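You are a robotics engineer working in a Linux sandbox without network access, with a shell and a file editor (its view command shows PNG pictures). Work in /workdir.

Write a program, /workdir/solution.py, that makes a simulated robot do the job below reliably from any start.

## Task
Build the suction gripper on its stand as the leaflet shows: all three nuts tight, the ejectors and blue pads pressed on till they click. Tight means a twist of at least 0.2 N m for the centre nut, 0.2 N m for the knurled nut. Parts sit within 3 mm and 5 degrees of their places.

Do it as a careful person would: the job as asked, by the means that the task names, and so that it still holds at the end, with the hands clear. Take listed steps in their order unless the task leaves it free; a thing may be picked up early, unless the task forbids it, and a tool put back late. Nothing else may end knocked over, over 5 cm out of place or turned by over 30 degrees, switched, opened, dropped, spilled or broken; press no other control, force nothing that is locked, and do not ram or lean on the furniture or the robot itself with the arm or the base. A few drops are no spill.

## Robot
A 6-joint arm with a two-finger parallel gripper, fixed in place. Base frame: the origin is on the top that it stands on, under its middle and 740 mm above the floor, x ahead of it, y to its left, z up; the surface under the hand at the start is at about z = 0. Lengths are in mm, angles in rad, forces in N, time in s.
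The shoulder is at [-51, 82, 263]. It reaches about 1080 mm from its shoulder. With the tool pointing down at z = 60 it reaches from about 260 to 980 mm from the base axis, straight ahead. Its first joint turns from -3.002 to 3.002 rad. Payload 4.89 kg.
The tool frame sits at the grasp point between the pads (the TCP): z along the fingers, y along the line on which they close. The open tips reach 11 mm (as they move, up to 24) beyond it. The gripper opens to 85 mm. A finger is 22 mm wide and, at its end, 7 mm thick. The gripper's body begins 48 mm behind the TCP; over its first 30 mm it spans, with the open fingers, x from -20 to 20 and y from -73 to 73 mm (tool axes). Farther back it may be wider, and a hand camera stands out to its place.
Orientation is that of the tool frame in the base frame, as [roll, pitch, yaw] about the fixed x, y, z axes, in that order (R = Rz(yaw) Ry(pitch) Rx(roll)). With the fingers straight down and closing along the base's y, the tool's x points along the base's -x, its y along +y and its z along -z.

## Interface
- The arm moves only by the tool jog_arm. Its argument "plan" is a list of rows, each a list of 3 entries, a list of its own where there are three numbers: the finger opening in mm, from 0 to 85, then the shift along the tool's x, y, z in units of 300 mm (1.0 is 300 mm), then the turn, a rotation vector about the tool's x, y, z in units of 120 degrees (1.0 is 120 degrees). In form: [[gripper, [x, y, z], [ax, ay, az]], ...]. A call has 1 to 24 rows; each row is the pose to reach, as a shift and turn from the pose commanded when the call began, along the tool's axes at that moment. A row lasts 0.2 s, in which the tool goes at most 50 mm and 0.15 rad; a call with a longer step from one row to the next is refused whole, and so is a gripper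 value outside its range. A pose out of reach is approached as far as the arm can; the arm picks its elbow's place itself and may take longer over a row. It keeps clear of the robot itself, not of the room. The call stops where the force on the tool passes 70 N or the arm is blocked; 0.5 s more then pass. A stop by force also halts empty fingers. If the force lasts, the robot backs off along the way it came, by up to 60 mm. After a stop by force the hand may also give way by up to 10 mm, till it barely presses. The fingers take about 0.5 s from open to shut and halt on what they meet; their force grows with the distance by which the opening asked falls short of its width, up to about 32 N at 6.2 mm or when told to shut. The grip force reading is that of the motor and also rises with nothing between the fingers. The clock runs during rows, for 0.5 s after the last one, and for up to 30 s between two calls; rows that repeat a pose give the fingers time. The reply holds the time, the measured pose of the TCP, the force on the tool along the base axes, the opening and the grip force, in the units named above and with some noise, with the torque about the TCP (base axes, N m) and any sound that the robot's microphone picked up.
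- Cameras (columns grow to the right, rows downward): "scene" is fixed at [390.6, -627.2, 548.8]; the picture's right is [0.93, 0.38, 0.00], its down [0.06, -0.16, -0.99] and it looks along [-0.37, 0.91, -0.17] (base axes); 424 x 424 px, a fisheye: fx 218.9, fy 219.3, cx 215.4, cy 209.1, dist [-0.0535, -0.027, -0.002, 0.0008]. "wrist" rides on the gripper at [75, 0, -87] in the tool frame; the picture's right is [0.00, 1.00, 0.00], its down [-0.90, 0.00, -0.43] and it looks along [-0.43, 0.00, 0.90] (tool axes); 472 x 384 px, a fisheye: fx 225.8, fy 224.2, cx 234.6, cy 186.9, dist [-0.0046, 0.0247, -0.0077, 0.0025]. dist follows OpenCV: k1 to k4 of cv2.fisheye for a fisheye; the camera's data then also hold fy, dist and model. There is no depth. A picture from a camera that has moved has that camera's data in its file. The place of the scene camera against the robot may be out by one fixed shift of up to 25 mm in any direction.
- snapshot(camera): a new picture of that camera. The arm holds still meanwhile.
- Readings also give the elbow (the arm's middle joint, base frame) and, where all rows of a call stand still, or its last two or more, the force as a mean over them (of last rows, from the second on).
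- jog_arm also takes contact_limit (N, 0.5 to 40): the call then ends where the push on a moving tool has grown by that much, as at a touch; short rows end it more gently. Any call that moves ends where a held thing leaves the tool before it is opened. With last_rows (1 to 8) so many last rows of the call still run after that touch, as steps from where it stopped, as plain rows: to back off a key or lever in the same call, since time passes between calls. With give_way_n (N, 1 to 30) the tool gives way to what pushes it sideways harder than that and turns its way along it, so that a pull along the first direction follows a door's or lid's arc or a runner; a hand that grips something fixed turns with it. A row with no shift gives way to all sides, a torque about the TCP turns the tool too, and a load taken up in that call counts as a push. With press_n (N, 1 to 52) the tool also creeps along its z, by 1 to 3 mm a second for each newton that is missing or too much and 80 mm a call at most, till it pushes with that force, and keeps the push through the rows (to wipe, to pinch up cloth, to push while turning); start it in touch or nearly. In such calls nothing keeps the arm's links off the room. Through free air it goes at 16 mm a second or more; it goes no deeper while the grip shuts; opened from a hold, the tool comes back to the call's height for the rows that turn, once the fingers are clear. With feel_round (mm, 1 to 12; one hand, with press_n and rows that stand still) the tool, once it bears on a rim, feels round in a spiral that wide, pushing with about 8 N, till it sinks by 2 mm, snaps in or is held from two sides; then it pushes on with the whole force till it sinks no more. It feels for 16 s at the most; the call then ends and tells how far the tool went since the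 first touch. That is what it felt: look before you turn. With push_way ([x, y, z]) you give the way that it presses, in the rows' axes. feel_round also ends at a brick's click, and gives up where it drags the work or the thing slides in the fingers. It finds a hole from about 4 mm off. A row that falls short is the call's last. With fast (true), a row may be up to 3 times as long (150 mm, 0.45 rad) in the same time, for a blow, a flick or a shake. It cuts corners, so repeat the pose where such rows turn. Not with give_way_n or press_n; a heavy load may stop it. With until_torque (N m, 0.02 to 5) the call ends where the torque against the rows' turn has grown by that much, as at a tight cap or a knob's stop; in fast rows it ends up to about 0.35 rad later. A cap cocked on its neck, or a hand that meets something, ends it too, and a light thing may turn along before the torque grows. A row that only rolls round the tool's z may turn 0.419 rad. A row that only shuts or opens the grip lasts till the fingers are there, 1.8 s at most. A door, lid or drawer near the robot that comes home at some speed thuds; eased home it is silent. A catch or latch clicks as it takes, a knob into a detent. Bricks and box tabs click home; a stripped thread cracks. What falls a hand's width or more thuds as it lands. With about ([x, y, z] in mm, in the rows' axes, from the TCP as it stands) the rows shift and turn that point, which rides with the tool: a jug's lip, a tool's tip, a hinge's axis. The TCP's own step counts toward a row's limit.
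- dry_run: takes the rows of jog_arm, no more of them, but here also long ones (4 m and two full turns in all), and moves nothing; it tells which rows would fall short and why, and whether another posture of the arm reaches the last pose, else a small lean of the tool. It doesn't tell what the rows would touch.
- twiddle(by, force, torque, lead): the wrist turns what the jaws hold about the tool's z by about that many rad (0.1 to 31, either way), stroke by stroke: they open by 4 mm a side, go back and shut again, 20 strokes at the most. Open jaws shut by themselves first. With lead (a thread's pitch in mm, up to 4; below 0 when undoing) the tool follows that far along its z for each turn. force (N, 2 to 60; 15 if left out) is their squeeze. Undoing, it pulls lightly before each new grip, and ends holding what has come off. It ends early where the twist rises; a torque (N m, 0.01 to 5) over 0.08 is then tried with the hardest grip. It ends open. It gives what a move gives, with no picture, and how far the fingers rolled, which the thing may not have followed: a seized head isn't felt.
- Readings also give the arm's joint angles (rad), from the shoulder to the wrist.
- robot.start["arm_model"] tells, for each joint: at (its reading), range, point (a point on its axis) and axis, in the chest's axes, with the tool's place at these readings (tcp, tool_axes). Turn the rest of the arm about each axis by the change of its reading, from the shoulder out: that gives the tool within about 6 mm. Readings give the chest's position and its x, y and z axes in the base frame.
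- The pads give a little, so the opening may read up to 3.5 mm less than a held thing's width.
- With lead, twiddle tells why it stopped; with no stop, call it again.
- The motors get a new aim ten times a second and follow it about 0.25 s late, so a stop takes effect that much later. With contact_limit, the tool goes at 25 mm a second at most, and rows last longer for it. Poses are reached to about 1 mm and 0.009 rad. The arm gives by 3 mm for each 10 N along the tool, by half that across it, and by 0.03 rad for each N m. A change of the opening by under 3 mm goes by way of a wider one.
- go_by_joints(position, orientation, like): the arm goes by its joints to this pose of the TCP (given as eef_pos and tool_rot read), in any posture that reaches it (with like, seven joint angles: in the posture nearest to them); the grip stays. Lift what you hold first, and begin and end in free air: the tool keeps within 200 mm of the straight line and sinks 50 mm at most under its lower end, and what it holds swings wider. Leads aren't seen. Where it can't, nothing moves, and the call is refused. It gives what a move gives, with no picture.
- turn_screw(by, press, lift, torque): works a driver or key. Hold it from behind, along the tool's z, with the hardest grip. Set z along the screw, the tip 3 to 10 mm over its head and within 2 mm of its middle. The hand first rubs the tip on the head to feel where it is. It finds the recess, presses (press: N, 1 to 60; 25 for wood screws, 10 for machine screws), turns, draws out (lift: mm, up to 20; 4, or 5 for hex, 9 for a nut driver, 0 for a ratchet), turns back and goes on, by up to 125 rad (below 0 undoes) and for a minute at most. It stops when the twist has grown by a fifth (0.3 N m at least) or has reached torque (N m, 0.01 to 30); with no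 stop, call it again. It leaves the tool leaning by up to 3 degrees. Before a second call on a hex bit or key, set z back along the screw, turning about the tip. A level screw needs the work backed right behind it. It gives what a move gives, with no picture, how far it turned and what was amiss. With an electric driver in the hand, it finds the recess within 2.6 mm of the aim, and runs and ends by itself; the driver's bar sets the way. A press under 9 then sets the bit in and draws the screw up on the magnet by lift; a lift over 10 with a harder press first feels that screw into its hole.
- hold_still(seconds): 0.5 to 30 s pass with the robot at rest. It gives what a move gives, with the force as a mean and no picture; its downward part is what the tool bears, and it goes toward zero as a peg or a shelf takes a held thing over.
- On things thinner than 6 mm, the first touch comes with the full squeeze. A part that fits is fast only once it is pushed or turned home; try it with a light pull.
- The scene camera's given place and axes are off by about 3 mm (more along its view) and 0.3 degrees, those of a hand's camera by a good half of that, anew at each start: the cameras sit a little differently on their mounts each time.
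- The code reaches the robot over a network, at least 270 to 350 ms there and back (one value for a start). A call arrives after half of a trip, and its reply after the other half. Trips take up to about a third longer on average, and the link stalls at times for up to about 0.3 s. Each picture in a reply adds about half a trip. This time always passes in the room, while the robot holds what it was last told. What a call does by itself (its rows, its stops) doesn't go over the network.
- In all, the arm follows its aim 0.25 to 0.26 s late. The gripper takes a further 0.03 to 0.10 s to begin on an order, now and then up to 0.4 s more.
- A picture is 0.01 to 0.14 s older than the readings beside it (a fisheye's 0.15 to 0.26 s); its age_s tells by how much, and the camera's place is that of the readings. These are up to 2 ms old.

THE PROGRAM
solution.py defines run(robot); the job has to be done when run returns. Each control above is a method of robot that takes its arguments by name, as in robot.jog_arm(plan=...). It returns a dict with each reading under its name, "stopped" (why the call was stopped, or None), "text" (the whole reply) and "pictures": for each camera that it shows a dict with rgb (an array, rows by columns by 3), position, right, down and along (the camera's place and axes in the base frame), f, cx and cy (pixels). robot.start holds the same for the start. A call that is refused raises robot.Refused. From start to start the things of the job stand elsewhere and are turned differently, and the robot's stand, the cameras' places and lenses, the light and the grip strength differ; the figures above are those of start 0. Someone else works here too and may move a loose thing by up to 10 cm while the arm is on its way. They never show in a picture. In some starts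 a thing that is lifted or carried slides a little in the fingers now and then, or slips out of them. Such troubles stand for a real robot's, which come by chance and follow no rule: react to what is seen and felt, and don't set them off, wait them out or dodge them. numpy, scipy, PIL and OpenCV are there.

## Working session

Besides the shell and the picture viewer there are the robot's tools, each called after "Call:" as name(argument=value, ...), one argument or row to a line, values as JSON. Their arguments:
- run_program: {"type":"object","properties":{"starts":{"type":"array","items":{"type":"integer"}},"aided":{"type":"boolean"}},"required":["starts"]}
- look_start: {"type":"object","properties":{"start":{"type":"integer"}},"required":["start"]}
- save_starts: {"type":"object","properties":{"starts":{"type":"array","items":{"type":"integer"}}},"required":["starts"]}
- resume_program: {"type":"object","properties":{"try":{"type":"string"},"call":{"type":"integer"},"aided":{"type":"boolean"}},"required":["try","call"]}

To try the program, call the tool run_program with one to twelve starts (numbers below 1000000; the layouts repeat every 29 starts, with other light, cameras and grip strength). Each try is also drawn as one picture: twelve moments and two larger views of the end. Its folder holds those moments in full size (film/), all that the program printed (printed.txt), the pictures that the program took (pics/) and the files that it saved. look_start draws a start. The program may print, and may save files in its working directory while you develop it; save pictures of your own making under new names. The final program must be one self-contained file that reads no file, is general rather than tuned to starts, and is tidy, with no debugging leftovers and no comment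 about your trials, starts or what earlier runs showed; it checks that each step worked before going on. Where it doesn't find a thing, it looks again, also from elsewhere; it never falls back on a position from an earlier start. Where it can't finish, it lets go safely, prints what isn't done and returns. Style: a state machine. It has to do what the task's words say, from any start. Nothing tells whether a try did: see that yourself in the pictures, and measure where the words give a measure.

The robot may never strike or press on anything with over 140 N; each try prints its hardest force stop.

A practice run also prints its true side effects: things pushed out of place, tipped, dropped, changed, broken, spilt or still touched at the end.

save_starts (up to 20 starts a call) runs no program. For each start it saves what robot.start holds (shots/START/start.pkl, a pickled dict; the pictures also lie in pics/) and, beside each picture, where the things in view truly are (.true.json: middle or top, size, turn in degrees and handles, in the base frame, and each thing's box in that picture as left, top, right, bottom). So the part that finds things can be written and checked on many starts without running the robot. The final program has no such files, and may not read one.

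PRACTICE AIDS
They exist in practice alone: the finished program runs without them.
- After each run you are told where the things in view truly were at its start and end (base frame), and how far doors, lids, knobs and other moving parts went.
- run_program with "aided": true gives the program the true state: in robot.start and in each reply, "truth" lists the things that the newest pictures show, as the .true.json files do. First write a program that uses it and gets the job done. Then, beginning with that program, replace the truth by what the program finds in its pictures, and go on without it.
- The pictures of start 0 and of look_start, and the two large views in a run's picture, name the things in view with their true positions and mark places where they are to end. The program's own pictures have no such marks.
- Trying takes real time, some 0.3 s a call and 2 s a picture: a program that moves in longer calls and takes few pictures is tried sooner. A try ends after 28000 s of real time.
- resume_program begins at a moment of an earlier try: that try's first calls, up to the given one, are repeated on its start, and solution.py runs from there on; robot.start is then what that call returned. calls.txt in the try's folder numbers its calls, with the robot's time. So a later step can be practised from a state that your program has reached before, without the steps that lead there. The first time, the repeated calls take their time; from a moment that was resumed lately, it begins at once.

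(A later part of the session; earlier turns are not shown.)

```bash
cd /workdir && wc -l dev/*.py && ls runs | tail -15
```

```text
    39 dev/base0.py
    52 dev/dbg.py
    14 dev/e1.py
    14 dev/e10.py
    22 dev/e11.py
    22 dev/e12.py
    14 dev/e2.py
    24 dev/e3.py
    45 dev/e4.py
    48 dev/e5.py
    61 dev/e6.py
    67 dev/e7.py
    68 dev/e8.py
    21 dev/e9.py
    92 dev/fault.py
   282 dev/p1_geo.py
   300 dev/p2_vision.py
   199 dev/p3_world.py
   121 dev/p4_hand.py
   195 dev/p5_parts.py
   247 dev/p6_find.py
   222 dev/p7_grasp.py
   632 dev/p8_job.py
  2801 total
027_start22
027_start25
028_start19
029_start0
029_start11
029_start12
029_start17
029_start20
029_start21
029_start22
029_start25
029_start27
029_start6
029_start7
029_start9
```

```bash
cd /workdir && cat dev/p8_*.py
```

```text
# ------------------------------------------------------------------- the job

PITCH, TORQUE = 1.25, 0.38
SETBACKS, MOVES, SWEEPS = 20, 30, 5


class Setback(Exception):
    """Something didn't work as planned and has to be tried anew."""


class Job:
    """A state machine: each state is a method that returns the next one."""

    def __init__(self, robot):
        self.hand, self.arm = Hand(robot), Kinematics(robot.start)
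        self.seats, self.seat = [], None
        self.part = self.grasp = self.held = None
        self.aside, self.hints, self.shunned, self.bad_spots = False, [], [], []
        self.setbacks, self.first_width = 0, 0.0

    def run(self):
        state = self.find_bench
        while state is not None:
            try:
                state = state()
            except (Setback, self.hand.robot.Refused) as setback:
                self.say(f"{state.__name__}: {setback}")
                state = self.after_setback(state)

    def say(self, text):
        print(f"{self.hand.reply['time_s']:7.1f} s  {text}")

    def after_setback(self, state):
        counter = self.seat or self
        counter.setbacks += 1
        if state == self.finish:
            return None
        if counter.setbacks > SETBACKS:
            return self.finish
        return state if self.seat is None else self.recover

    # ---- moving and looking

    def riding(self):
        """Points that move with the tool."""
        openings = {round(self.hand.width), round(self.hand.opening)} if self.held is None else {round(self.grasp.width)}
        points = [gripper_points(opening)[::3] for opening in openings]
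        return np.vstack(points + ([] if self.held is None else [at(self.held, self.part.shape.skin[::2])]))

    def way_to(self, T):
        return self.planner.way(self.hand.aim, T, self.riding(), self.bench.obstacles())

    def travel(self, T, way=None):
        way = way or self.way_to(T)
        if way is None:
            self.rise(50)
            way = self.way_to(T)
        if way is None:
            raise Setback("there is no free way")
        stop = self.hand.follow(way)
        self.check_hold()
        if stop:
            raise Setback(stop)

    def take_posture(self, flipped):
        """Flips the wrist or turns it back, with the tool held out level."""
        hand, arm = self.hand, self.arm
        if arm.flipped == flipped:
            return
        for pan in self.planner.home[0] + np.array([0, -0.3, 0.3, -0.6, 0.6, -0.9, 0.9]):
            before, after = (arm.tool((pan, 300, 190, PI / 2, s * (0.45 if flipped else -0.45), 0.5)) for s in (1, -1))
            points, things = self.riding(), self.bench.obstacles()
            with arm.posture(flipped):
                roomy = self.planner.free(after, points, things, 39)
            way = roomy and self.planner.free(before, points, things, 39) and self.way_to(before)
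            if way:
                self.travel(before, way)
                hand.swing(after, np.multiply(hand.reply["joint angles"], (1, 1, 1, 1, 1, -1, 1)))
                arm.flipped = hand.reply["joint angles"][5] < 0
                break
        if arm.flipped != flipped:
            raise Setback("there is no room to flip the wrist")

    def rise(self, distance):
        """Backs out, upward or along the tool, whichever has more room."""
        start, points, things = self.hand.aim, self.riding(), self.bench.obstacles()
        inward = -unit((start[:3, 3] - self.arm.hub) * (1, 1, 0))
        best = (-np.inf, start)
        for bonus, way in ((1, -start[:3, 2]), (0, UP), (-2, unit(UP + inward)), (-2, unit(UP - inward))):
            rooms = [self.planner.rooms(shift(*f * distance * way) @ start, points, things) for f in (0.2, 0.5, 1)]
            if all(room is not None for room in rooms):
                score = bonus + sum(min(room.min(), 4) for room in rooms)
                best = max(best, (score, shift(*distance * way) @ start), key=lambda pair: pair[0])
        self.hand.line(best[1], 12)

    def look_at(self, target, distance, azimuth, slant=0.3):
        """A view of the target from about that side and slant, or None if there is none to be had."""
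        sight = self.hand.mount[:3, 3] + distance * np.array([-np.sin(0.3), 0, np.cos(0.3)])
        wanted, options = heading(azimuth) * np.sin(slant) + UP * np.cos(slant), []
        for i, lean, side in itertools.product(range(-6, 6), (0, 0.2, -0.2, 0.4, -0.4, 0.6, -0.6), (0, 0.3, -0.3)):
            T = spin(z=azimuth + i * PI / 6) @ FLIP @ spin(y=lean) @ spin(x=side)
            T = pose(target - T[:3, :3] @ sight, T[:3, :3])
            miss = np.linalg.norm(unit((T @ self.hand.mount)[:3, 3] - target) - wanted)
            options.append((3 * miss + 0.5 * abs(lean) + 0.7 * abs(side) + 0.03 * abs(i), len(options), T))
        points, things = self.riding(), self.bench.obstacles()
        for _, _, T in sorted(options):
            way = self.planner.free(T, points, things, TRAVEL_ROOM) and self.way_to(T)
            if way:
                self.travel(T, way)
                return self.hand.look()
        return None

    def look_round(self, target, distance, azimuths, slant=0.3):
        views = [self.look_at(target, distance, azimuth, slant) for azimuth in azimuths]
        return [view for view in views if view is not None]

    def clear_views(self, place, distance, without=()):
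        """Two views of the place from different sides, with as little in the way as can be."""
        solids = blockers(self.bench.things(without) + self.bench.furniture)
        points, options, views = place + np.array([heading(i * PI / 3) for i in range(6)]) * 18, [], []
        for azimuth, slant in itertools.product(np.arange(12) * PI / 6, (0.45, 0.75, 1.0)):
            eye = place + distance * (heading(azimuth) * np.sin(slant) + UP * np.cos(slant))
            hidden = np.any([solid.hides(at(inverse(T), points), at(inverse(T), eye)) for solid, T in solids], axis=0)
            options.append((3 * hidden.mean() + slant + np.linalg.norm(eye - self.hand.T[:3, 3]) / 2000, azimuth, slant))
        for _ in range(4):
            if len(views) < 2 and options:
                _, azimuth, slant = min(options)
                views += self.look_round(place, distance, [azimuth], slant)
                options = [option for option in options if abs(wrap(option[1] - azimuth)) > 1.0]
        return views

    def sweep(self, turn_number):
        """Views of the whole working part of the mat; each sweep looks from other places."""
        mat, step = self.bench.mat, (0, 70, -70)[turn_number % 3]
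        places = [(x + step, -40 + step / 2, -PI / 2) for x in (-420, -200, 20, 240, 440)] \
            + [(x + step, -240, PI / 2) for x in (440, 240, 20, -200, -420)]
        return [view for x, y, side in places for view in
                self.look_round(at(mat, (x, y, 0)), 330, [yaw_of(mat) + side + step / 70], 0.3 + abs(step) / 300)]

    # ---- holding

    def check_hold(self):
        hand = self.hand
        if self.held is not None and (hand.width < self.grasp.width - 7 or "left the tool" in (hand.reply["stopped"] or "")):
            T, self.held = hand.T @ self.held, None
            hand.grip(self.grasp.opening)
            if self.part.kind is self.seat.kind and np.linalg.norm(gap(self.seat.goal, T)[:2]) < 12:
                self.mark_seated()
            else:
                self.hints.insert(0, T[:3, 3] * (1, 1, 0))
            raise Setback(f"the {self.part.kind.name} slipped out of the fingers")

    def mark_seated(self):
        self.seat.part, self.part.T = self.part, self.seat.goal
        self.bench.built.append(self.part)

    def measure_hold(self, lifted=True):
        """Measures the part in the fingers.  One picture can't tell a small part's depth from its
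        side shift: till it is lifted the depth is known, and from then on it is taken to slide down."""
        self.check_hold()
        view, kind = self.hand.look(), self.part.kind
        T = view.tool @ self.held
        pivot = pose(middle_of(kind, T), view.tool[:3, :3])
        others = blockers(t for t in self.bench.things() if apart(t.T, T) < 200)

        def best_fit(play, guesses):
            starts = (pivot @ shift(z=z) @ spin(y=tip) @ inverse(pivot) @ T for z, tip in guesses)
            fits = (fit(kind.shape, start, [view], others, play, (6, 4, 2, 1.5), pivot) for start in starts)
            return max(fits, key=lambda pair: pair[1])

        play = (FIXED, 0.5, 5, FIXED, FIXED, 0.03) if lifted else (3, 0.5, FIXED, FIXED, FIXED, 0.03)
        found, score = best_fit(play, [(0, 0)])
        if score < 0.55 and view.colours(pivot[:3, 3]).max() < 70:
            view.gain = 2.5
            found, score = best_fit(play, [(0, 0)])
        if kind.leans or lifted and score < 0.6:
            guesses = [(0, 0)] if score > 0.75 else itertools.product((0, 4, 8), (0, 0.15, -0.15, 0.4, -0.4))
            other, better = best_fit((5, 0.5, 5, 0.1, 0.1, 0.05) if kind.leans else (0.1, 0.5, 5, FIXED, 0.1, 0.05), guesses)
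            slid = np.linalg.norm(gap(T, other) / (5, 5, 4, 0.12, 0.12, 0.12)) > 1
            if better > score - 0.02 if kind.leans else slid and better > score + 0.2:
                found, score = other, better
        if score > 0.35:
            self.held = inverse(view.tool) @ found
        return view, score

    def holds_square(self):
        """Whether the part sits in the fingers well enough to be put on."""
        slant = np.arccos(np.clip(-self.held[2, 2], -1, 1))
        depth = tip_reach(self.grasp.width) - middle_of(self.part.kind, self.held)[2]
        return self.grasp.square and slant < 0.12 and depth > self.part.kind.depths[-1] - 1.5 \
            and abs(self.hand.width - self.first_width) < 2.5

    def let_go(self, extra=9.0):
        self.held = None
        self.hand.grip(self.grasp.width + extra)

    def ghosts(self, kind):
        """The parts that will be built before the last one of this kind is taken."""
        last = max(i for i, seat in enumerate(self.seats) if seat.kind is kind)
        return [Thing(seat.kind.shape, seat.T, seat.kind) for seat in self.seats[:last] if seat.part is None]

    # ---- states: getting to know the bench

    def find_bench(self):
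        hand = self.hand
        self.planner = Planner(self.arm, hand.aim)
        views, here = [hand.first_view], self.arm.coordinates(hand.aim)
        rolls = wrap(here[5] + np.array([2.1, -2.1]) + 0.5 * self.setbacks)
        for roll in sorted(rolls, key=lambda r: abs(r - here[5])):
            hand.follow(self.planner.leg(self.arm.coordinates(hand.aim), np.r_[here[:5], np.clip(roll, -2.9, 2.9)]))
            views.append(hand.look())
        mat, score = find_mat(views)
        if score < 800:
            raise Setback("the mat isn't in sight")
        self.bench = Bench(mat)
        self.planner = Planner(self.arm, pose(at(mat, (0, -150, 250)), FLIP[:3, :3]))
        self.grasper = Grasper(self.planner, self.bench, hand)
        self.home = level(at(mat, (0, -170, 330)), yaw_of(mat) - PI / 2) @ FLIP
        self.travel(shift(z=max(0, hand.aim[2, 3] - 330)) @ self.home)
        self.leaflet = Thing(LEAFLET_ZONE, find_leaflet(mat, [hand.look()])[0])
        self.bench.furniture.append(self.leaflet)
        return self.survey

    def survey(self):
        bench, views = self.bench, self.sweep(self.setbacks)
        self.leaflet.T = find_leaflet(bench.mat, best_views(self.leaflet.T[:3, 3], views, 5) or views)[0]
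        self.leaflet.shape = LEAFLET
        chart, tries = Chart(bench.mat, views, blockers(bench.furniture)), [(bench.mat, 0.0)]
        for _, seed in chart.patches(STANDS.paint, STANDS.height, STANDS.half, 6):
            tries += [bench.identify(STANDS, seed, [view]) for view in best_views(seed[:3, 3], views, 2)]
        T, score = max(tries, key=lambda pair: pair[1])
        if score < 0.4:
            raise Setback("the stand isn't in sight")
        target, yaw = at(T, 40 * UP), yaw_of(T)
        close = self.look_round(target, 215, yaw + PI / 2 * np.arange(4)) \
            + self.look_round(target, 225, yaw + np.array([-2.3, -0.8]), 0.75)
        self.hand.mount, T, share = calibrate(STAND, T, close + best_views(target, views, 4), self.hand.mount)
        if share < 0.65:
            raise Setback("the camera's views of the stand don't agree")
        for view in views:
            view.remount(self.hand.mount)
        bench.fixtures.append(Thing(STAND, T, STANDS))
        self.seats = leaflet_order(bench.fixtures[0])
        bench.detect(views + close)
        bench.unknown = []
        self.say(f"found {len(bench.loose)} of {len(self.seats)} parts")
        return self.choose

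    def search(self):
        """Looks for missing parts, first where they are likely to be."""
        self.take_posture(False)
        if self.hints:
            views = self.clear_views(self.hints.pop(0) + 10 * UP, 270)
        else:
            self.seat.sweeps += 1
            if self.seat.sweeps > SWEEPS:
                self.say(f"the {self.seat.kind.name} is nowhere to be seen")
                return self.finish
            if self.seat.sweeps % 2 == 0:
                self.bench.phantoms = []
            stand = self.bench.fixtures[0].T
            views = self.sweep(self.seat.sweeps)
            for i in range(4):
                views += self.look_round(stand[:3, 3], 300, [yaw_of(stand) + 0.8 * self.seat.sweeps + i * PI / 2], 0.9)
        if views:
            self.bench.detect(views)
        return self.choose

    def inspect(self):
        """Takes a closer look at a part that was only doubtfully seen."""
        self.take_posture(False)
        part = self.bench.doubts.pop(0)
        self.bench.loose.append(part)
        try:
            views = self.clear_views(middle_of(part.kind, part.T), 200 + part.kind.half[0], [part])
        finally:
            self.bench.loose.remove(part)
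        self.bench.confirm(part, views, 0.04 * self.seat.sweeps)
        return self.choose

    # ---- states: fetching a part

    def choose(self):
        """Picks the next seat, and the part to be moved for it."""
        bench = self.bench
        self.seat = next((seat for seat in self.seats if not seat.done), None)
        if self.seat is None:
            return self.finish
        if self.seat.part is not None:
            return self.fasten
        if not any(bench.missing(kind) for kind in FINDING_ORDER):
            self.hints = []
        parts = sorted((t for t in bench.loose if t.kind is self.seat.kind), key=lambda t: apart(t.T, self.seat.T))
        if bench.open_doubts():
            return self.inspect
        if self.hints:
            return self.search
        self.seat.moves += 1
        self.seat.flipped = self.grasper.needs_flip(self.seat)
        if self.seat.moves > MOVES:
            return self.finish
        if not parts:
            covers = (t for t in bench.loose if t.kind.leans and middle_of(t.kind, t.T)[2] > t.kind.waist + 2.5)
< truncated lines 306-321 >
...f.bench.obstacles(self.bench.loose) + ghosts, limit=2.2) is None

    def in_the_way_of(self, part):
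        """The loose parts that keep the hand from this one."""
        grasp = self.best_grasp(part, self.bench.obstacles(self.bench.loose), None)
        if grasp is None:
            return []
        with self.arm.posture(grasp.flipped):
            points = np.vstack([gripper_points(grasp.opening), at(inverse(grasp.tool), part.shape.skin)])
            others = [t for t in self.bench.loose if t is not part]
            rooms = np.min([self.planner.rooms(part.T @ grasp.tool @ step, points, others)
                            for step in (np.eye(4), shift(z=-grasp.back), *grasp.way_out)], axis=0)
        return [others[i] for i in np.argsort(rooms) if rooms[i] < TRAVEL_ROOM + 1]

    def best_grasp(self, part, things, seat):
        """The best grasp with either posture of the wrist; only one in the seat's posture goes straight on."""
        wanted, best, limit = seat is not None and seat.flipped, None, np.inf
        near = np.linalg.norm((part.T[:3, 3] - self.arm.hub)[:2]) < (600 if wanted else 420)
        for flipped in (wanted, not wanted):
            if near or not flipped:
                with self.arm.posture(flipped):
                    best = self.grasper.best(part, things, seat if flipped == wanted else None, self.shunned, limit) or best
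            if best is not None:
                limit = best.cost - FLIP_COST - REGRASP_COST * (seat is not None)
        return best

    def plan(self, part, aside):
        """Settles on a grasp of the part; unless it goes straight on, there has to be a spot for it."""
        for _ in range(4):
            grasp = self.best_grasp(part, self.bench.obstacles([part]), None if aside else self.seat)
            if grasp is None:
                break
            grasp.square &= not aside and grasp.flipped == self.seat.flipped
            with self.arm.posture(grasp.flipped):
                if grasp.square or self.free_spot(part, grasp, inverse(grasp.tool)) is not None:
                    self.part, self.grasp, self.aside = part, grasp, aside
                    return True
            self.shunned.append(part.T @ grasp.tool)
        return False

    def free_spot(self, part, grasp, held):
        flipped = self.seat.flipped and part.kind is self.seat.kind
        return self.grasper.free_spot(part, grasp, held, self.ghosts(part.kind), self.bad_spots, flipped)

    def forget(self, part):
        self.bench.loose.remove(part)
        self.hints.insert(0, part.T[:3, 3] * (1, 1, 0))

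    def pick(self):
        hand, part, name = self.hand, self.part, self.part.kind.name
        for _ in range(3):
            self.take_posture(self.grasp.flipped)
            before, hand.opening = part.T, self.grasp.opening
            self.travel(part.T @ self.grasp.tool @ shift(z=-self.grasp.back))
            if not self.bench.refresh(part, hand.look()):
                self.forget(part)
                raise Setback(f"the {name} isn't where it was")
            if part.kind.symmetry > 2 and max(tilt_of(before), tilt_of(part.T)) < 0.3:
                part.T = part.T @ spin(z=-gap(before, part.T)[5])
            step, others = gap(before, part.T), self.bench.obstacles([part])
            if np.linalg.norm(step[:3]) < 6 and np.linalg.norm(step[3:]) < 0.15 \
                    and self.grasper.reachable(part, self.grasp, 0.0, others):
                break
            if not self.plan(part, self.aside):
                raise Setback(f"the {name} can't be grasped as it lies")
        else:
            raise Setback(f"the {name} can't be measured steadily")
        grasp = self.grasp
        T = part.T @ grasp.tool
        hand.settle(T @ shift(z=-min(grasp.back, 40)), 1.2)
        if hand.feel(T, 6):
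            if apart(hand.T, T) > 2.5:
                self.shunned.append(T)
                hand.line(T @ shift(z=-grasp.back), 12)
                raise Setback(f"the fingers met something beside the {name}")
            hand.line(hand.aim @ shift(z=-0.8))
        error = gap(T, hand.T)
        hand.grip(grasp.width - 11)
        if not -4.5 < hand.width - grasp.width < 2.5:
            self.shunned.append(T)
            hand.grip(max(grasp.opening, hand.width + 5))
            hand.line(hand.aim @ shift(z=-grasp.back), 12)
            raise Setback(f"the fingers didn't close on the {name}")
        self.bench.loose.remove(part)
        self.first_width, hand.opening, hand.snapped = hand.width, 0.0, False
        self.held = shift(-error[0], 0, -error[2]) @ inverse(grasp.tool)
        if part.kind.leans:
            self.hints.append(part.T[:3, 3] * (1, 1, 0))
        self.measure_hold(lifted=False)
        start = hand.aim
        for step in grasp.way_out:
            if hand.feel(start @ step, 22, 5.0):
                self.check_hold()
                raise Setback(f"the {name} is caught")
        return self.put_on if self.holds_square() else self.put_aside

    def put_aside(self):
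        """Sets the part down where the hand can take it squarely when its turn comes."""
        hand, part = self.hand, self.part
        spot = self.free_spot(part, self.grasp, self.held)
        back = spot is None
        spot = part.T if back else spot
        self.grasp.square = False
        self.travel(shift(z=40) @ spot @ inverse(self.held))
        view, _ = self.measure_hold()
        ground = at(spot, part.shape.skin) * (1, 1, 0)
        ground = ground[view.sees(ground, [(part.shape.solid, view.tool @ self.held)] + blockers(self.bench.things()))]
        if not back and len(ground) > 10 and is_green(view.colours(ground)).mean() < 0.75:
            self.bad_spots.append(spot)
            raise Setback("the spot isn't bare")
        T = spot @ inverse(self.held)
        hand.line(shift(z=15) @ T, 12)
        touched = hand.feel(shift(z=-5) @ T, 3 + 2 * part.kind.leans)
        self.check_hold()
        if touched and hand.T[2, 3] - T[2, 3] > 7 and not back:
            self.bad_spots.append(spot)
            hand.line(shift(z=45) @ T, 12)
            raise Setback("something lies on the spot")
        part.T, part.views = shift(*(hand.T - T)[:2, 3]) @ (spot if back else part.kind.settled(spot)), []
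        self.let_go(12)
        self.bench.loose.append(part)
        hand.line(hand.aim @ shift(z=-55), 15)
        if not self.bench.refresh(part, hand.look()):
            self.forget(part)
        self.say(f"put the {part.kind.name} aside")
        return self.choose

    # ---- states: putting a part on

    def put_on(self):
        hand, kind = self.hand, self.seat.kind
        goal = self.grasper.seating(self.seat, self.grasp.width, self.held)
        if goal is None:
            return self.put_aside
        self.travel(shift(z=kind.entry + 24) @ goal @ inverse(self.held))
        self.measure_hold()
        if not self.holds_square():
            return self.put_aside
        hand.settle(shift(z=kind.entry + 4) @ goal @ inverse(self.held), 0.5)
        if not self.lower(goal):
            hand.press(1, 2)
            hand.feel(shift(z=kind.entry + 24 - gap(goal, hand.T @ self.held)[2]) @ hand.aim, 25, 5.0)
            self.check_hold()
            self.grasp.square = self.seat.setbacks % 3 != 2
            raise Setback(f"the {kind.name} didn't go on")
        if kind.joint == "snaps":
            self.snap(goal)
        hand.press(2, 2)
        self.mark_seated()
        self.let_go()
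        hand.line(shift(z=55) @ hand.aim, 15)
        return self.fasten

    def lower(self, goal):
        """Works the held part down over its pins; tells whether it went on."""
        hand, kind = self.hand, self.seat.kind
        enough = {"rests": 1.8, "screws": kind.entry - 3.0, "snaps": kind.entry - 2.0}[kind.joint]
        force = 10 if kind.joint == "rests" else 6
        height, stalls = np.inf, 0
        while stalls < 4:
            if stalls % 2:
                hand.press(force, 2, feel_round=3)
            else:
                hand.press(force, 8 if kind.joint == "rests" else 5)
            self.check_hold()
            before, off = height, gap(goal, hand.T @ self.held)
            height = off[2]
            if np.linalg.norm(off[:2]) > 4.5 or height < -5:
                return False
            if height < enough:
                return True
            if height > before - 1.0:
                self.measure_hold()
                stalls += 1
                if gap(goal, hand.T @ self.held)[2] < enough:
                    return True
        return False

    def snap(self, goal):
        """Presses the held part till it clicks, or till the fingers slide on it."""
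        hand = self.hand
        for force, rows, options in ((18, 6, {}), (10, 2, {"feel_round": 3}), (22, 5, {}), (28, 4, {}), (34, 4, {})):
            if not hand.snapped and gap(goal, hand.T @ self.held)[2] > -3.5:
                hand.press(force, rows, **options)
        self.check_hold()

    def fasten(self):
        """Checks the part in its seat, and tightens it or presses it home till it is fast."""
        seat, kind = self.seat, self.seat.kind
        height = self.height_in_seat()
        if height is None:
            self.hints.insert(0, self.unseat().T[:3, 3] * (1, 1, 0))
            raise Setback(f"the {kind.name} isn't in its seat")
        if kind.joint == "screws":
            self.tighten(height)
            self.measure_built()
        elif not (height < 2.0 if kind.joint == "rests" else self.hand.snapped or self.push_home()):
            self.bench.loose.append(Thing(kind.shape, self.unseat().T @ shift(z=max(height, 2.0)), kind))
            raise Setback(f"the {kind.name} doesn't go home")
        seat.done, self.shunned = True, []
        self.say(f"the {kind.name} is on")
        return self.choose

    def unseat(self):
        part, self.seat.part = self.seat.part, None
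        self.bench.built.remove(part)
        return part

    def height_in_seat(self):
        """How high the part stands over its seat, or None if it isn't on its pins."""
        seat, kind = self.seat, self.seat.kind
        others, pivot = self.bench.around(seat.goal, kind, [seat.part]), seat.goal
        for attempt in range(3):
            view = self.hand.look() if attempt == 0 else \
                self.look_at(at(seat.goal, 15 * UP), 200, yaw_of(seat.goal) + (attempt - 1.5) * PI, 0.6)
            play = (0.6, 0.6, 6, 0.06, 0.06, 0.02) if attempt else (0.4, 0.4, 6, 0.003, 0.003, 0.02)
            if view is not None:
                T, score = max((fit(kind.shape, seat.goal @ shift(z=z), [view], others, play, (4, 2, 1.5), pivot)
                                for z in np.arange(0, min(kind.entry, 20) + 1, 4)), key=lambda pair: pair[1])
                off = gap(seat.goal, T)
                if score > 0.45 and np.linalg.norm(off[:2]) < 2.5:
                    return off[2]
        return None

    def over_seat(self, width, tips):
        """The tool's pose with the tips at that height over the seat, turned as near to the present one as it can be."""
        seat = self.seat
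        self.take_posture(seat.flipped)
        poses = [seat.goal @ spin(z=i * PI / 6) @ shift(z=tips + tip_reach(width)) @ FLIP for i in range(12)]
        points, things = gripper_points(round(width) + 10, 2.0), self.bench.obstacles([seat.part])
        poses = [T for T in poses if self.planner.free(shift(z=3) @ T, points, things, 1.0)]
        if not poses:
            raise Setback(f"there is no room over the {seat.kind.name}")
        return min(poses, key=lambda T: np.linalg.norm(gap(self.hand.aim, T)[3:]))

    def tighten(self, height):
        hand, kind = self.hand, self.seat.kind
        width = kind.faces[0][1]
        for _ in range(6):
            T = self.over_seat(width, max(height, 0) + 3.5)
            hand.opening = width + 10
            self.travel(shift(z=40) @ T)
            hand.settle(shift(z=20) @ T, 0.6)
            if hand.feel(T, 6):
                hand.line(shift(z=55) @ T, 15)
                raise Setback(f"the fingers met something beside the {kind.name}")
            reply = hand.twiddle(31, lead=PITCH, torque=TORQUE)
            hand.opening = hand.width
            hand.line(shift(z=55) @ hand.aim, 15)
            height = self.height_in_seat()
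            if height is None:
                raise Setback(f"the {kind.name} came off")
            if "torque asked for" in (reply["stopped"] or "") and height < 1.5:
                return
        raise Setback(f"the {kind.name} doesn't come tight")

    def push_home(self):
        """Presses on the part with the shut fingers; tells whether it clicked or was felt to be home."""
        hand, kind = self.hand, self.seat.kind
        top = kind.shape.solid.high[2]
        T = self.over_seat(0, top + kind.entry + 2)
        hand.opening = 0.0
        self.travel(shift(z=25) @ T)
        hand.settle(T, 0.8)
        for force in (10, 20, 28, 36):
            if not hand.snapped:
                hand.press(force, 6)
        height = gap(self.seat.goal, hand.T)[2] - tip_reach(0) - top
        hand.press(2, 2)
        hand.line(shift(z=45) @ hand.aim, 15)
        hand.grip(60)
        return hand.snapped or abs(height) < 1.5

    def measure_built(self):
        """Measures the part that the last nut has fixed: its holes leave it a little play."""
        seat = min((s for s in self.seats if s.kind.leans and s.done),
                   key=lambda s: np.linalg.norm(middle_of(s.kind, s.T) - self.seat.goal[:3, 3]))
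        part, (half_x, half_y) = seat.part, seat.kind.half
        views = []
        for s in SIDES:
            end = at(part.T, (0.6 * s * half_x * (half_x > half_y), 0.5 * s * half_y * (half_y > half_x), 15))
            views += self.look_round(end, 175, [yaw_of(part.T) + s * PI / 2 * (half_y > half_x) + (s < 0) * PI * (half_x > half_y)])
        T, score = fit(part.shape, part.T, views, self.bench.around(part.T, part.kind, [part]), (1, 1, 0.3, 0.003, 0.003, 0.02))
        if score > 0.5:
            part.T = T

    # ---- states: trouble and the end

    def recover(self):
        """Gets the hand clear, and goes on with the part in it if there is one."""
        points, things = self.riding(), self.bench.obstacles()
        if not self.planner.free(self.hand.aim, points, things, TRAVEL_ROOM) or not self.hand.sure:
            self.rise(35)
        self.check_hold()
        if self.held is None:
            return self.choose
        self.measure_hold()
        return self.put_on if self.holds_square() else self.put_aside

    def finish(self):
        left = [seat.kind.name for seat in self.seats if not seat.done]
        print("the gripper is built" if self.seats and not left else "not done: " + (", ".join(left) or "everything"))
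        if self.held is not None:
            self.put_aside()
        if self.seats:
            self.take_posture(False)
            self.travel(self.home)
        return None


def run(robot):
    Job(robot).run()
```

```bash
cd /workdir && sed -n 300,325p dev/p8_job.py; cat dev/p4_hand.py; cat dev/fault.py
```

```text
        self.seat.moves += 1
        self.seat.flipped = self.grasper.needs_flip(self.seat)
        if self.seat.moves > MOVES:
            return self.finish
        if not parts:
            covers = (t for t in bench.loose if t.kind.leans and middle_of(t.kind, t.T)[2] > t.kind.waist + 2.5)
            return self.pick if self.seat.sweeps and any(self.plan(t, True) for t in covers) else self.search
        early = (t for t in bench.loose if self.seat.kind.joint == "rests" and self.would_be_covered(t))
        if any(self.plan(t, True) for t in early) or any(self.plan(t, False) for t in parts) \
                or any(self.plan(other, True) for t in parts for other in self.in_the_way_of(t)):
            return self.pick
        self.forget(parts[0])
        raise Setback(f"the {self.seat.kind.name} can't be grasped")

    def would_be_covered(self, part):
        """Whether what is built before its turn would be in the way of the hand."""
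        ghosts = self.ghosts(part.kind)
        if not any(ghost.room(at(shift(z=75 - part.T[2, 3]) @ part.T, part.shape.skin), 45) < 0
                   for ghost in ghosts if ghost.kind.leans):
            return False
        with self.arm.posture(False):
            return self.grasper.best(part, self.bench.obstacles(self.bench.loose) + ghosts, limit=2.2) is None

    def in_the_way_of(self, part):
        """The loose parts that keep the hand from this one."""
        grasp = self.best_grasp(part, self.bench.obstacles(self.bench.loose), None)


# -------------------------------------------------------------------- motion

def between(A, B, step=45.0, angle=0.135):
    """Poses on the straight way from A (left out) to B."""
    way, vector = B[:3, 3] - A[:3, 3], gap(A, B)[3:]
    count = int(max(np.linalg.norm(way) / step, np.linalg.norm(vector) / angle)) + 1
    return [pose(A[:3, 3] + way * f, A[:3, :3] @ turn(vector * f))
            for f in np.arange(1, count + 1) / count]


WOBBLE = [spin(*[angle] * 3) for angle in (0.014, -0.011, 0.008, -0.005, 0.003, -0.0015, 0)]


class Hand:
    """The robot's controls in terms of poses.  T is the measured pose of the tool
    and aim the commanded one; sure tells whether aim is known exactly."""

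    def __init__(self, robot):
        self.robot = robot
        self.opening, self.snapped = 85.0, False
        self.note(robot.start, lost=True)
        self.sightings = []
        self.mount = inverse(self.T) @ given_pose(robot.start["pictures"]["wrist"])
        self.first_view = self.view(robot.start["pictures"]["wrist"])

    def note(self, reply, lost=False):
        self.reply = reply
        self.T = pose(reply["eef_pos"], Rotation.from_euler("xyz", reply["tool_rot"]).as_matrix())
        self.force = np.array(reply.get("mean force", reply["wrist_force"]), float)
        self.width = reply["width"]
        self.listen(reply)
        if lost:
            self.aim, self.sure = self.T, False
        return reply

    def listen(self, reply):
        sounds = [line for line in reply.get("text", "").splitlines() if line.startswith("heard")]
        self.snapped |= any("snap" in sound or "click" in sound for sound in sounds)

    def rows(self, poses):
        steps = [gap(self.aim, T) for T in poses]
        return [[float(self.opening), (s[:3] / 300).tolist(), (s[3:] / (2 * PI / 3)).tolist()]
                for s in steps]

    def follow(self, poses, **options):
        """Goes through the poses; returns why it was stopped, or None."""
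        while poses:
            count = 1
            while count < min(24, len(poses)) and np.linalg.norm(gap(self.aim, poses[count])[3:]) < 2.7:
                count += 1
            batch, poses = poses[:count], poses[count:]
            reply = self.robot.jog_arm(plan=self.rows(batch), **options)
            stop = reply["stopped"] or next((words for words in ("out of reach", "leant on something") if words in reply["text"]), None)
            self.aim = batch[-1]
            self.note(reply, lost=bool(stop))
            if stop:
                return stop
        return None

    def line(self, T, step=45.0, **options):
        return self.follow(between(self.aim, T, step), **options)

    def feel(self, T, limit, step=2.5):
        """Goes slowly to T; tells whether it touched something on the way."""
        return self.line(T, step, contact_limit=limit) is not None

    def settle(self, T, tolerance):
        """Goes to T and shakes the joints loose till the tool stands within that tolerance sideways."""
        self.resync()
        poses = between(self.aim, T, 12.0)
        for shaken in range(3):
            stop, off = self.follow(poses), gap(T, self.T)[:2]
            if stop or np.linalg.norm(off) < tolerance:
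                return
            poses = [T @ shift(*-0.8 * off * shaken) @ wobble for wobble in WOBBLE]

    def resync(self):
        """Makes the commanded pose known again; the tool has to be in free air."""
        if not self.sure:
            with contextlib.suppress(self.robot.Refused):
                self.swing(self.aim, self.reply["joint angles"])

    def swing(self, T, joints):
        """Goes to T by the joints, in the posture nearest to those."""
        angles = Rotation.from_matrix(T[:3, :3]).as_euler("xyz")
        self.note(self.robot.go_by_joints(position=T[:3, 3].tolist(), orientation=angles.tolist(), like=list(joints)))
        self.aim, self.sure = T, True

    def press(self, force, rows, **options):
        """Pushes along the tool, giving way sideways or feeling round."""
        options = options or {"give_way_n": 1.5}
        self.note(self.robot.jog_arm(plan=self.rows([self.aim] * rows), press_n=force, **options), lost=True)

    def twiddle(self, by, **options):
        return self.note(self.robot.twiddle(by=by, **options), lost=True)

    def grip(self, opening):
        self.opening = float(np.clip(opening, 0, 85))
        self.follow([self.aim])

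    def rest(self, seconds=0.5):
        self.note(self.robot.hold_still(seconds=seconds))

    def view(self, picture):
        """A picture's own data give the pose of its moment, apart from two fixed shifts
        against the readings: one in the tool's axes and one in the base's."""
        given = given_pose(picture)
        self.sightings.append((self.T, given))
        tools, cameras = np.array(self.sightings[:14]).transpose(1, 0, 2, 3)
        terms = np.vstack([np.hstack([T[:3, :3], np.eye(3)]) for T in tools] + [0.1 * np.eye(6)[3:]])
        shifts = np.linalg.lstsq(terms, np.r_[(cameras - tools)[:, :3, 3].ravel(), 0, 0, 0], rcond=None)[0]
        twist = Rotation.from_matrix(tools[:, :3, :3].transpose(0, 2, 1) @ cameras[:, :3, :3]).mean()
        tool = shift(*-shifts[3:]) @ given @ inverse(pose(shifts[:3], twist.as_matrix()))
        return View(picture, tool, self.mount, self.width)

    def look(self):
        reply = self.robot.snapshot(camera="wrist")
        self.listen(reply)
        return self.view(reply["pictures"]["wrist"])


# ======== development only
import pickle, time as _time
STD=('time_s','eef_pos','tool_rot','wrist_force','mean force','moment','width','grip_force','joint angles','elbow','joints allow a turn about the tool\'s z of','chest position','chest axes')
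FAULTS=dict(slip=0.22,most=6,flip=0.7)
def run(robot):
    np.set_printoptions(precision=2,suppress=True,linewidth=200)
    J=Job(robot); H=J.hand; out=open('log.txt','w'); views=[]
    def log(*a): print(f"{H.reply['time_s']:7.1f}",*a,file=out,flush=True)
    def G(g): return np.r_[g[:3],np.degrees(g[3:])]
    def wrap_(obj,name,after,before=None):
        f=getattr(obj,name)
        def g(*a,**k):
            b=before(*a,**k) if before else None
            r=f(*a,**k); after(r,b,*a,**k); return r
        g.__name__=name; setattr(obj,name,g)
    def extra(r): return [l[:110] for l in r['text'].splitlines() if l.split(':')[0] not in STD]
    def noted(r,b,reply,**k):
        e=[l for l in extra(reply) if 'changed by as much' not in l and 'stops so far' not in l and 'hardest press' not in l]
        if 'leant' in reply.get('text',''): print(f"{H.reply['time_s']:.0f}",'LEANT',e[0])
        if e: log('    reply',e)
    wrap_(H,'note',noted)
    wrap_(H,'look',lambda v,b:(views.append((H.reply['time_s'],v.rgb,v.tool,v.opening,v.focal,v.centre,v.dist,J.held,[(t.kind.name,t.T) for t in J.bench.things()] if hasattr(J,'bench') else [])),log('    look',len(views)-1)))
    J.say=lambda t:(log('SAY',t),None if t.endswith(' is on') or t.startswith('found') or t.startswith('put the') else print(f"{H.reply['time_s']:.0f}",t[:70]))
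    truths=[]
    def snap_(camera,f=robot.snapshot):
        r=f(camera=camera); truths.append(r.get('truth')); return r
    robot.snapshot=snap_
    wrap_(J,'plan',lambda r,b,part,aside:log('plan',part.kind.name,part.T[:3,3],'tilt',round(np.degrees(tilt_of(part.T))),'aside',aside,r and ('cost %.1f sq %d flip %d open %d back %d worldlean %d'%(J.grasp.cost,J.grasp.square,J.grasp.flipped,J.grasp.opening,J.grasp.back,np.degrees(PI-tilt_of(part.T@J.grasp.tool))),'tip',at(J.grasp.tool,(0,0,tip_reach(J.grasp.width)))),'cpu %.1f'%(_time.process_time()-b)),lambda *a:_time.process_time())
    wrap_(J,'measure_hold',lambda r,b,**k:log('  hold q %.2f'%r[1],'change',G(gap(inverse(b),inverse(J.held))),'mid',middle_of(J.part.kind,J.held),'w',H.width),lambda **k:J.held)
    def pressed(r,b,force,rows,**k):
        s=J.seat
        if J.held is not None:
            g=G(gap(s.goal,H.T@J.held)); g[5]=wrap(g[5],360/s.kind.symmetry); T=H.T@J.held
            log('  press',force,k,'off',g[:3],'tilt %.1f yaw %.1f'%(np.degrees(tilt_of(T)),wrap(np.degrees(yaw_of(T)-yaw_of(s.goal)),360/s.kind.symmetry)),'F',s.goal[:3,:3].T@H.force)
        else: log('  press',force,'tool',at(inverse(s.goal),H.T[:3,3]),H.force)
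    wrap_(H,'press',pressed)
    wrap_(H,'settle',lambda r,b,T,tol:log('  settle',G(gap(T,H.T)),'%.1f s'%(H.reply['time_s']-b)),lambda *a:H.reply['time_s'])
    wrap_(H,'feel',lambda r,b,T,*l:log('  feel touched' if r else '  feel',gap(T,H.T)[:3]))
    wrap_(H,'grip',lambda r,b,o:log('  grip',round(o,1),H.width,H.force) if J.grasp and o<J.grasp.width-5 else None)
    wrap_(H,'twiddle',lambda r,b,by,**k:log('  twiddle',round(by,1),'tool',at(inverse(J.seat.goal),H.T[:3,3]),'w',H.width))
    wrap_(J,'height_in_seat',lambda r,b:log('  height',r))
    wrap_(J,'measure_built',lambda r,b:log('  built',[(s.kind.name,G(gap(s.goal,s.T))) for s in J.seats if s.kind.leans and s.done]))
    def surveyed(r,b):
        log('mount',H.mount[:3,3],'stand',J.bench.fixtures[0].T[:3,3],np.degrees(yaw_of(J.bench.fixtures[0].T)),[t.kind.name for t in J.bench.fixtures])
        wrap_(J.bench,'refresh',lambda r,b,part,v:log('  refresh',r,G(gap(b,part.T))),lambda part,v:part.T)
        wrap_(J.bench,'detect',lambda r,b,v:log('  detect',len(v),[(t.kind.name,t.T[:3,3],round(np.degrees(tilt_of(t.T)))) for t in J.bench.loose if t not in b]),lambda v:list(J.bench.loose))
    wrap_(J,'survey',surveyed)
    rnd=np.random.default_rng(int(np.asarray(robot.start['pictures']['wrist']['rgb']).sum())%100003)
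    plain_travel,plain_put_on,plain_rests=J.travel,J.put_on,ways_to_rest
    state=dict(slips=0,flipped=set(),over=0)
    def drop():
        o=H.opening; H.opening=min(85,J.grasp.width+22); H.follow([H.aim]*3); H.opening=o; H.follow([H.aim]*3)
    def travel(T,way=None):
        if J.held is not None and state['slips']<FAULTS['most'] and rnd.random()<FAULTS['slip']:
            way=way or J.way_to(T)
            if way:
                k=min(len(way),1+int(rnd.random()*len(way)*1.3)); H.follow(way[:k]); J.check_hold(); state['slips']+=1
                P=at(inverse(J.bench.fixtures[0].T),(H.T@J.held)[:3,3])
                print(f"{H.reply['time_s']:.0f} INJECT {J.part.kind.name} at {np.round(P)}"); log('INJECT',J.part.kind.name,P)
                drop(); J.check_hold(); raise Setback('still held after the injected slip')
        return plain_travel(T,way)
    J.travel=travel
    def put_on():
        k=J.part.kind
        if k.leans and k.name not in state['flipped'] and rnd.random()<FAULTS['flip']:
            state['flipped'].add(k.name)
            with J.arm.posture(J.arm.flipped): spot=J.free_spot(J.part,J.grasp,J.held)
            for z,s in itertools.product((85,110),(1,-1)):
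                if spot is None: break
                T=shift(z=z)@spot@inverse(J.held)@spin(x=s*1.4); way=J.planner.free(T,J.riding(),J.bench.obstacles(),12) and J.way_to(T)
                if way:
                    plain_travel(T,way); print(f"{H.reply['time_s']:.0f} INJECT flip {k.name}"); log('INJECT flip')
                    state['over']=k is PLATES and rnd.random()<0.6
                    drop(); J.check_hold()
        return plain_put_on()
    J.put_on=put_on
    def rests(kind,T,frame,sideways):
        if state['over'] and kind is PLATES and tilt_of(T)>TOPPLED and not sideways:
            yield 1.0,[pose(R=turn(s*2.5*frame[:3,0])) for s in SIDES]
        else: yield from plain_rests(kind,T,frame,sideways)
    globals()['ways_to_rest']=rests
    plain_let_go=J.let_go
    def let_go(*a):
        if J.part.kind is PLATES and tilt_of(H.T@J.held)>2: state['over']=0; print('INJECT over')
        plain_let_go(*a)
    J.let_go=let_go
    try: J.run()
    finally:
        log('cpu',_time.process_time())
        pickle.dump(dict(views=views,truths=truths,mount=H.mount,mat=J.bench.mat,leaflet=J.leaflet.T,start={k:v for k,v in robot.start.items() if k!='pictures'}),open('views.pkl','wb'))
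```

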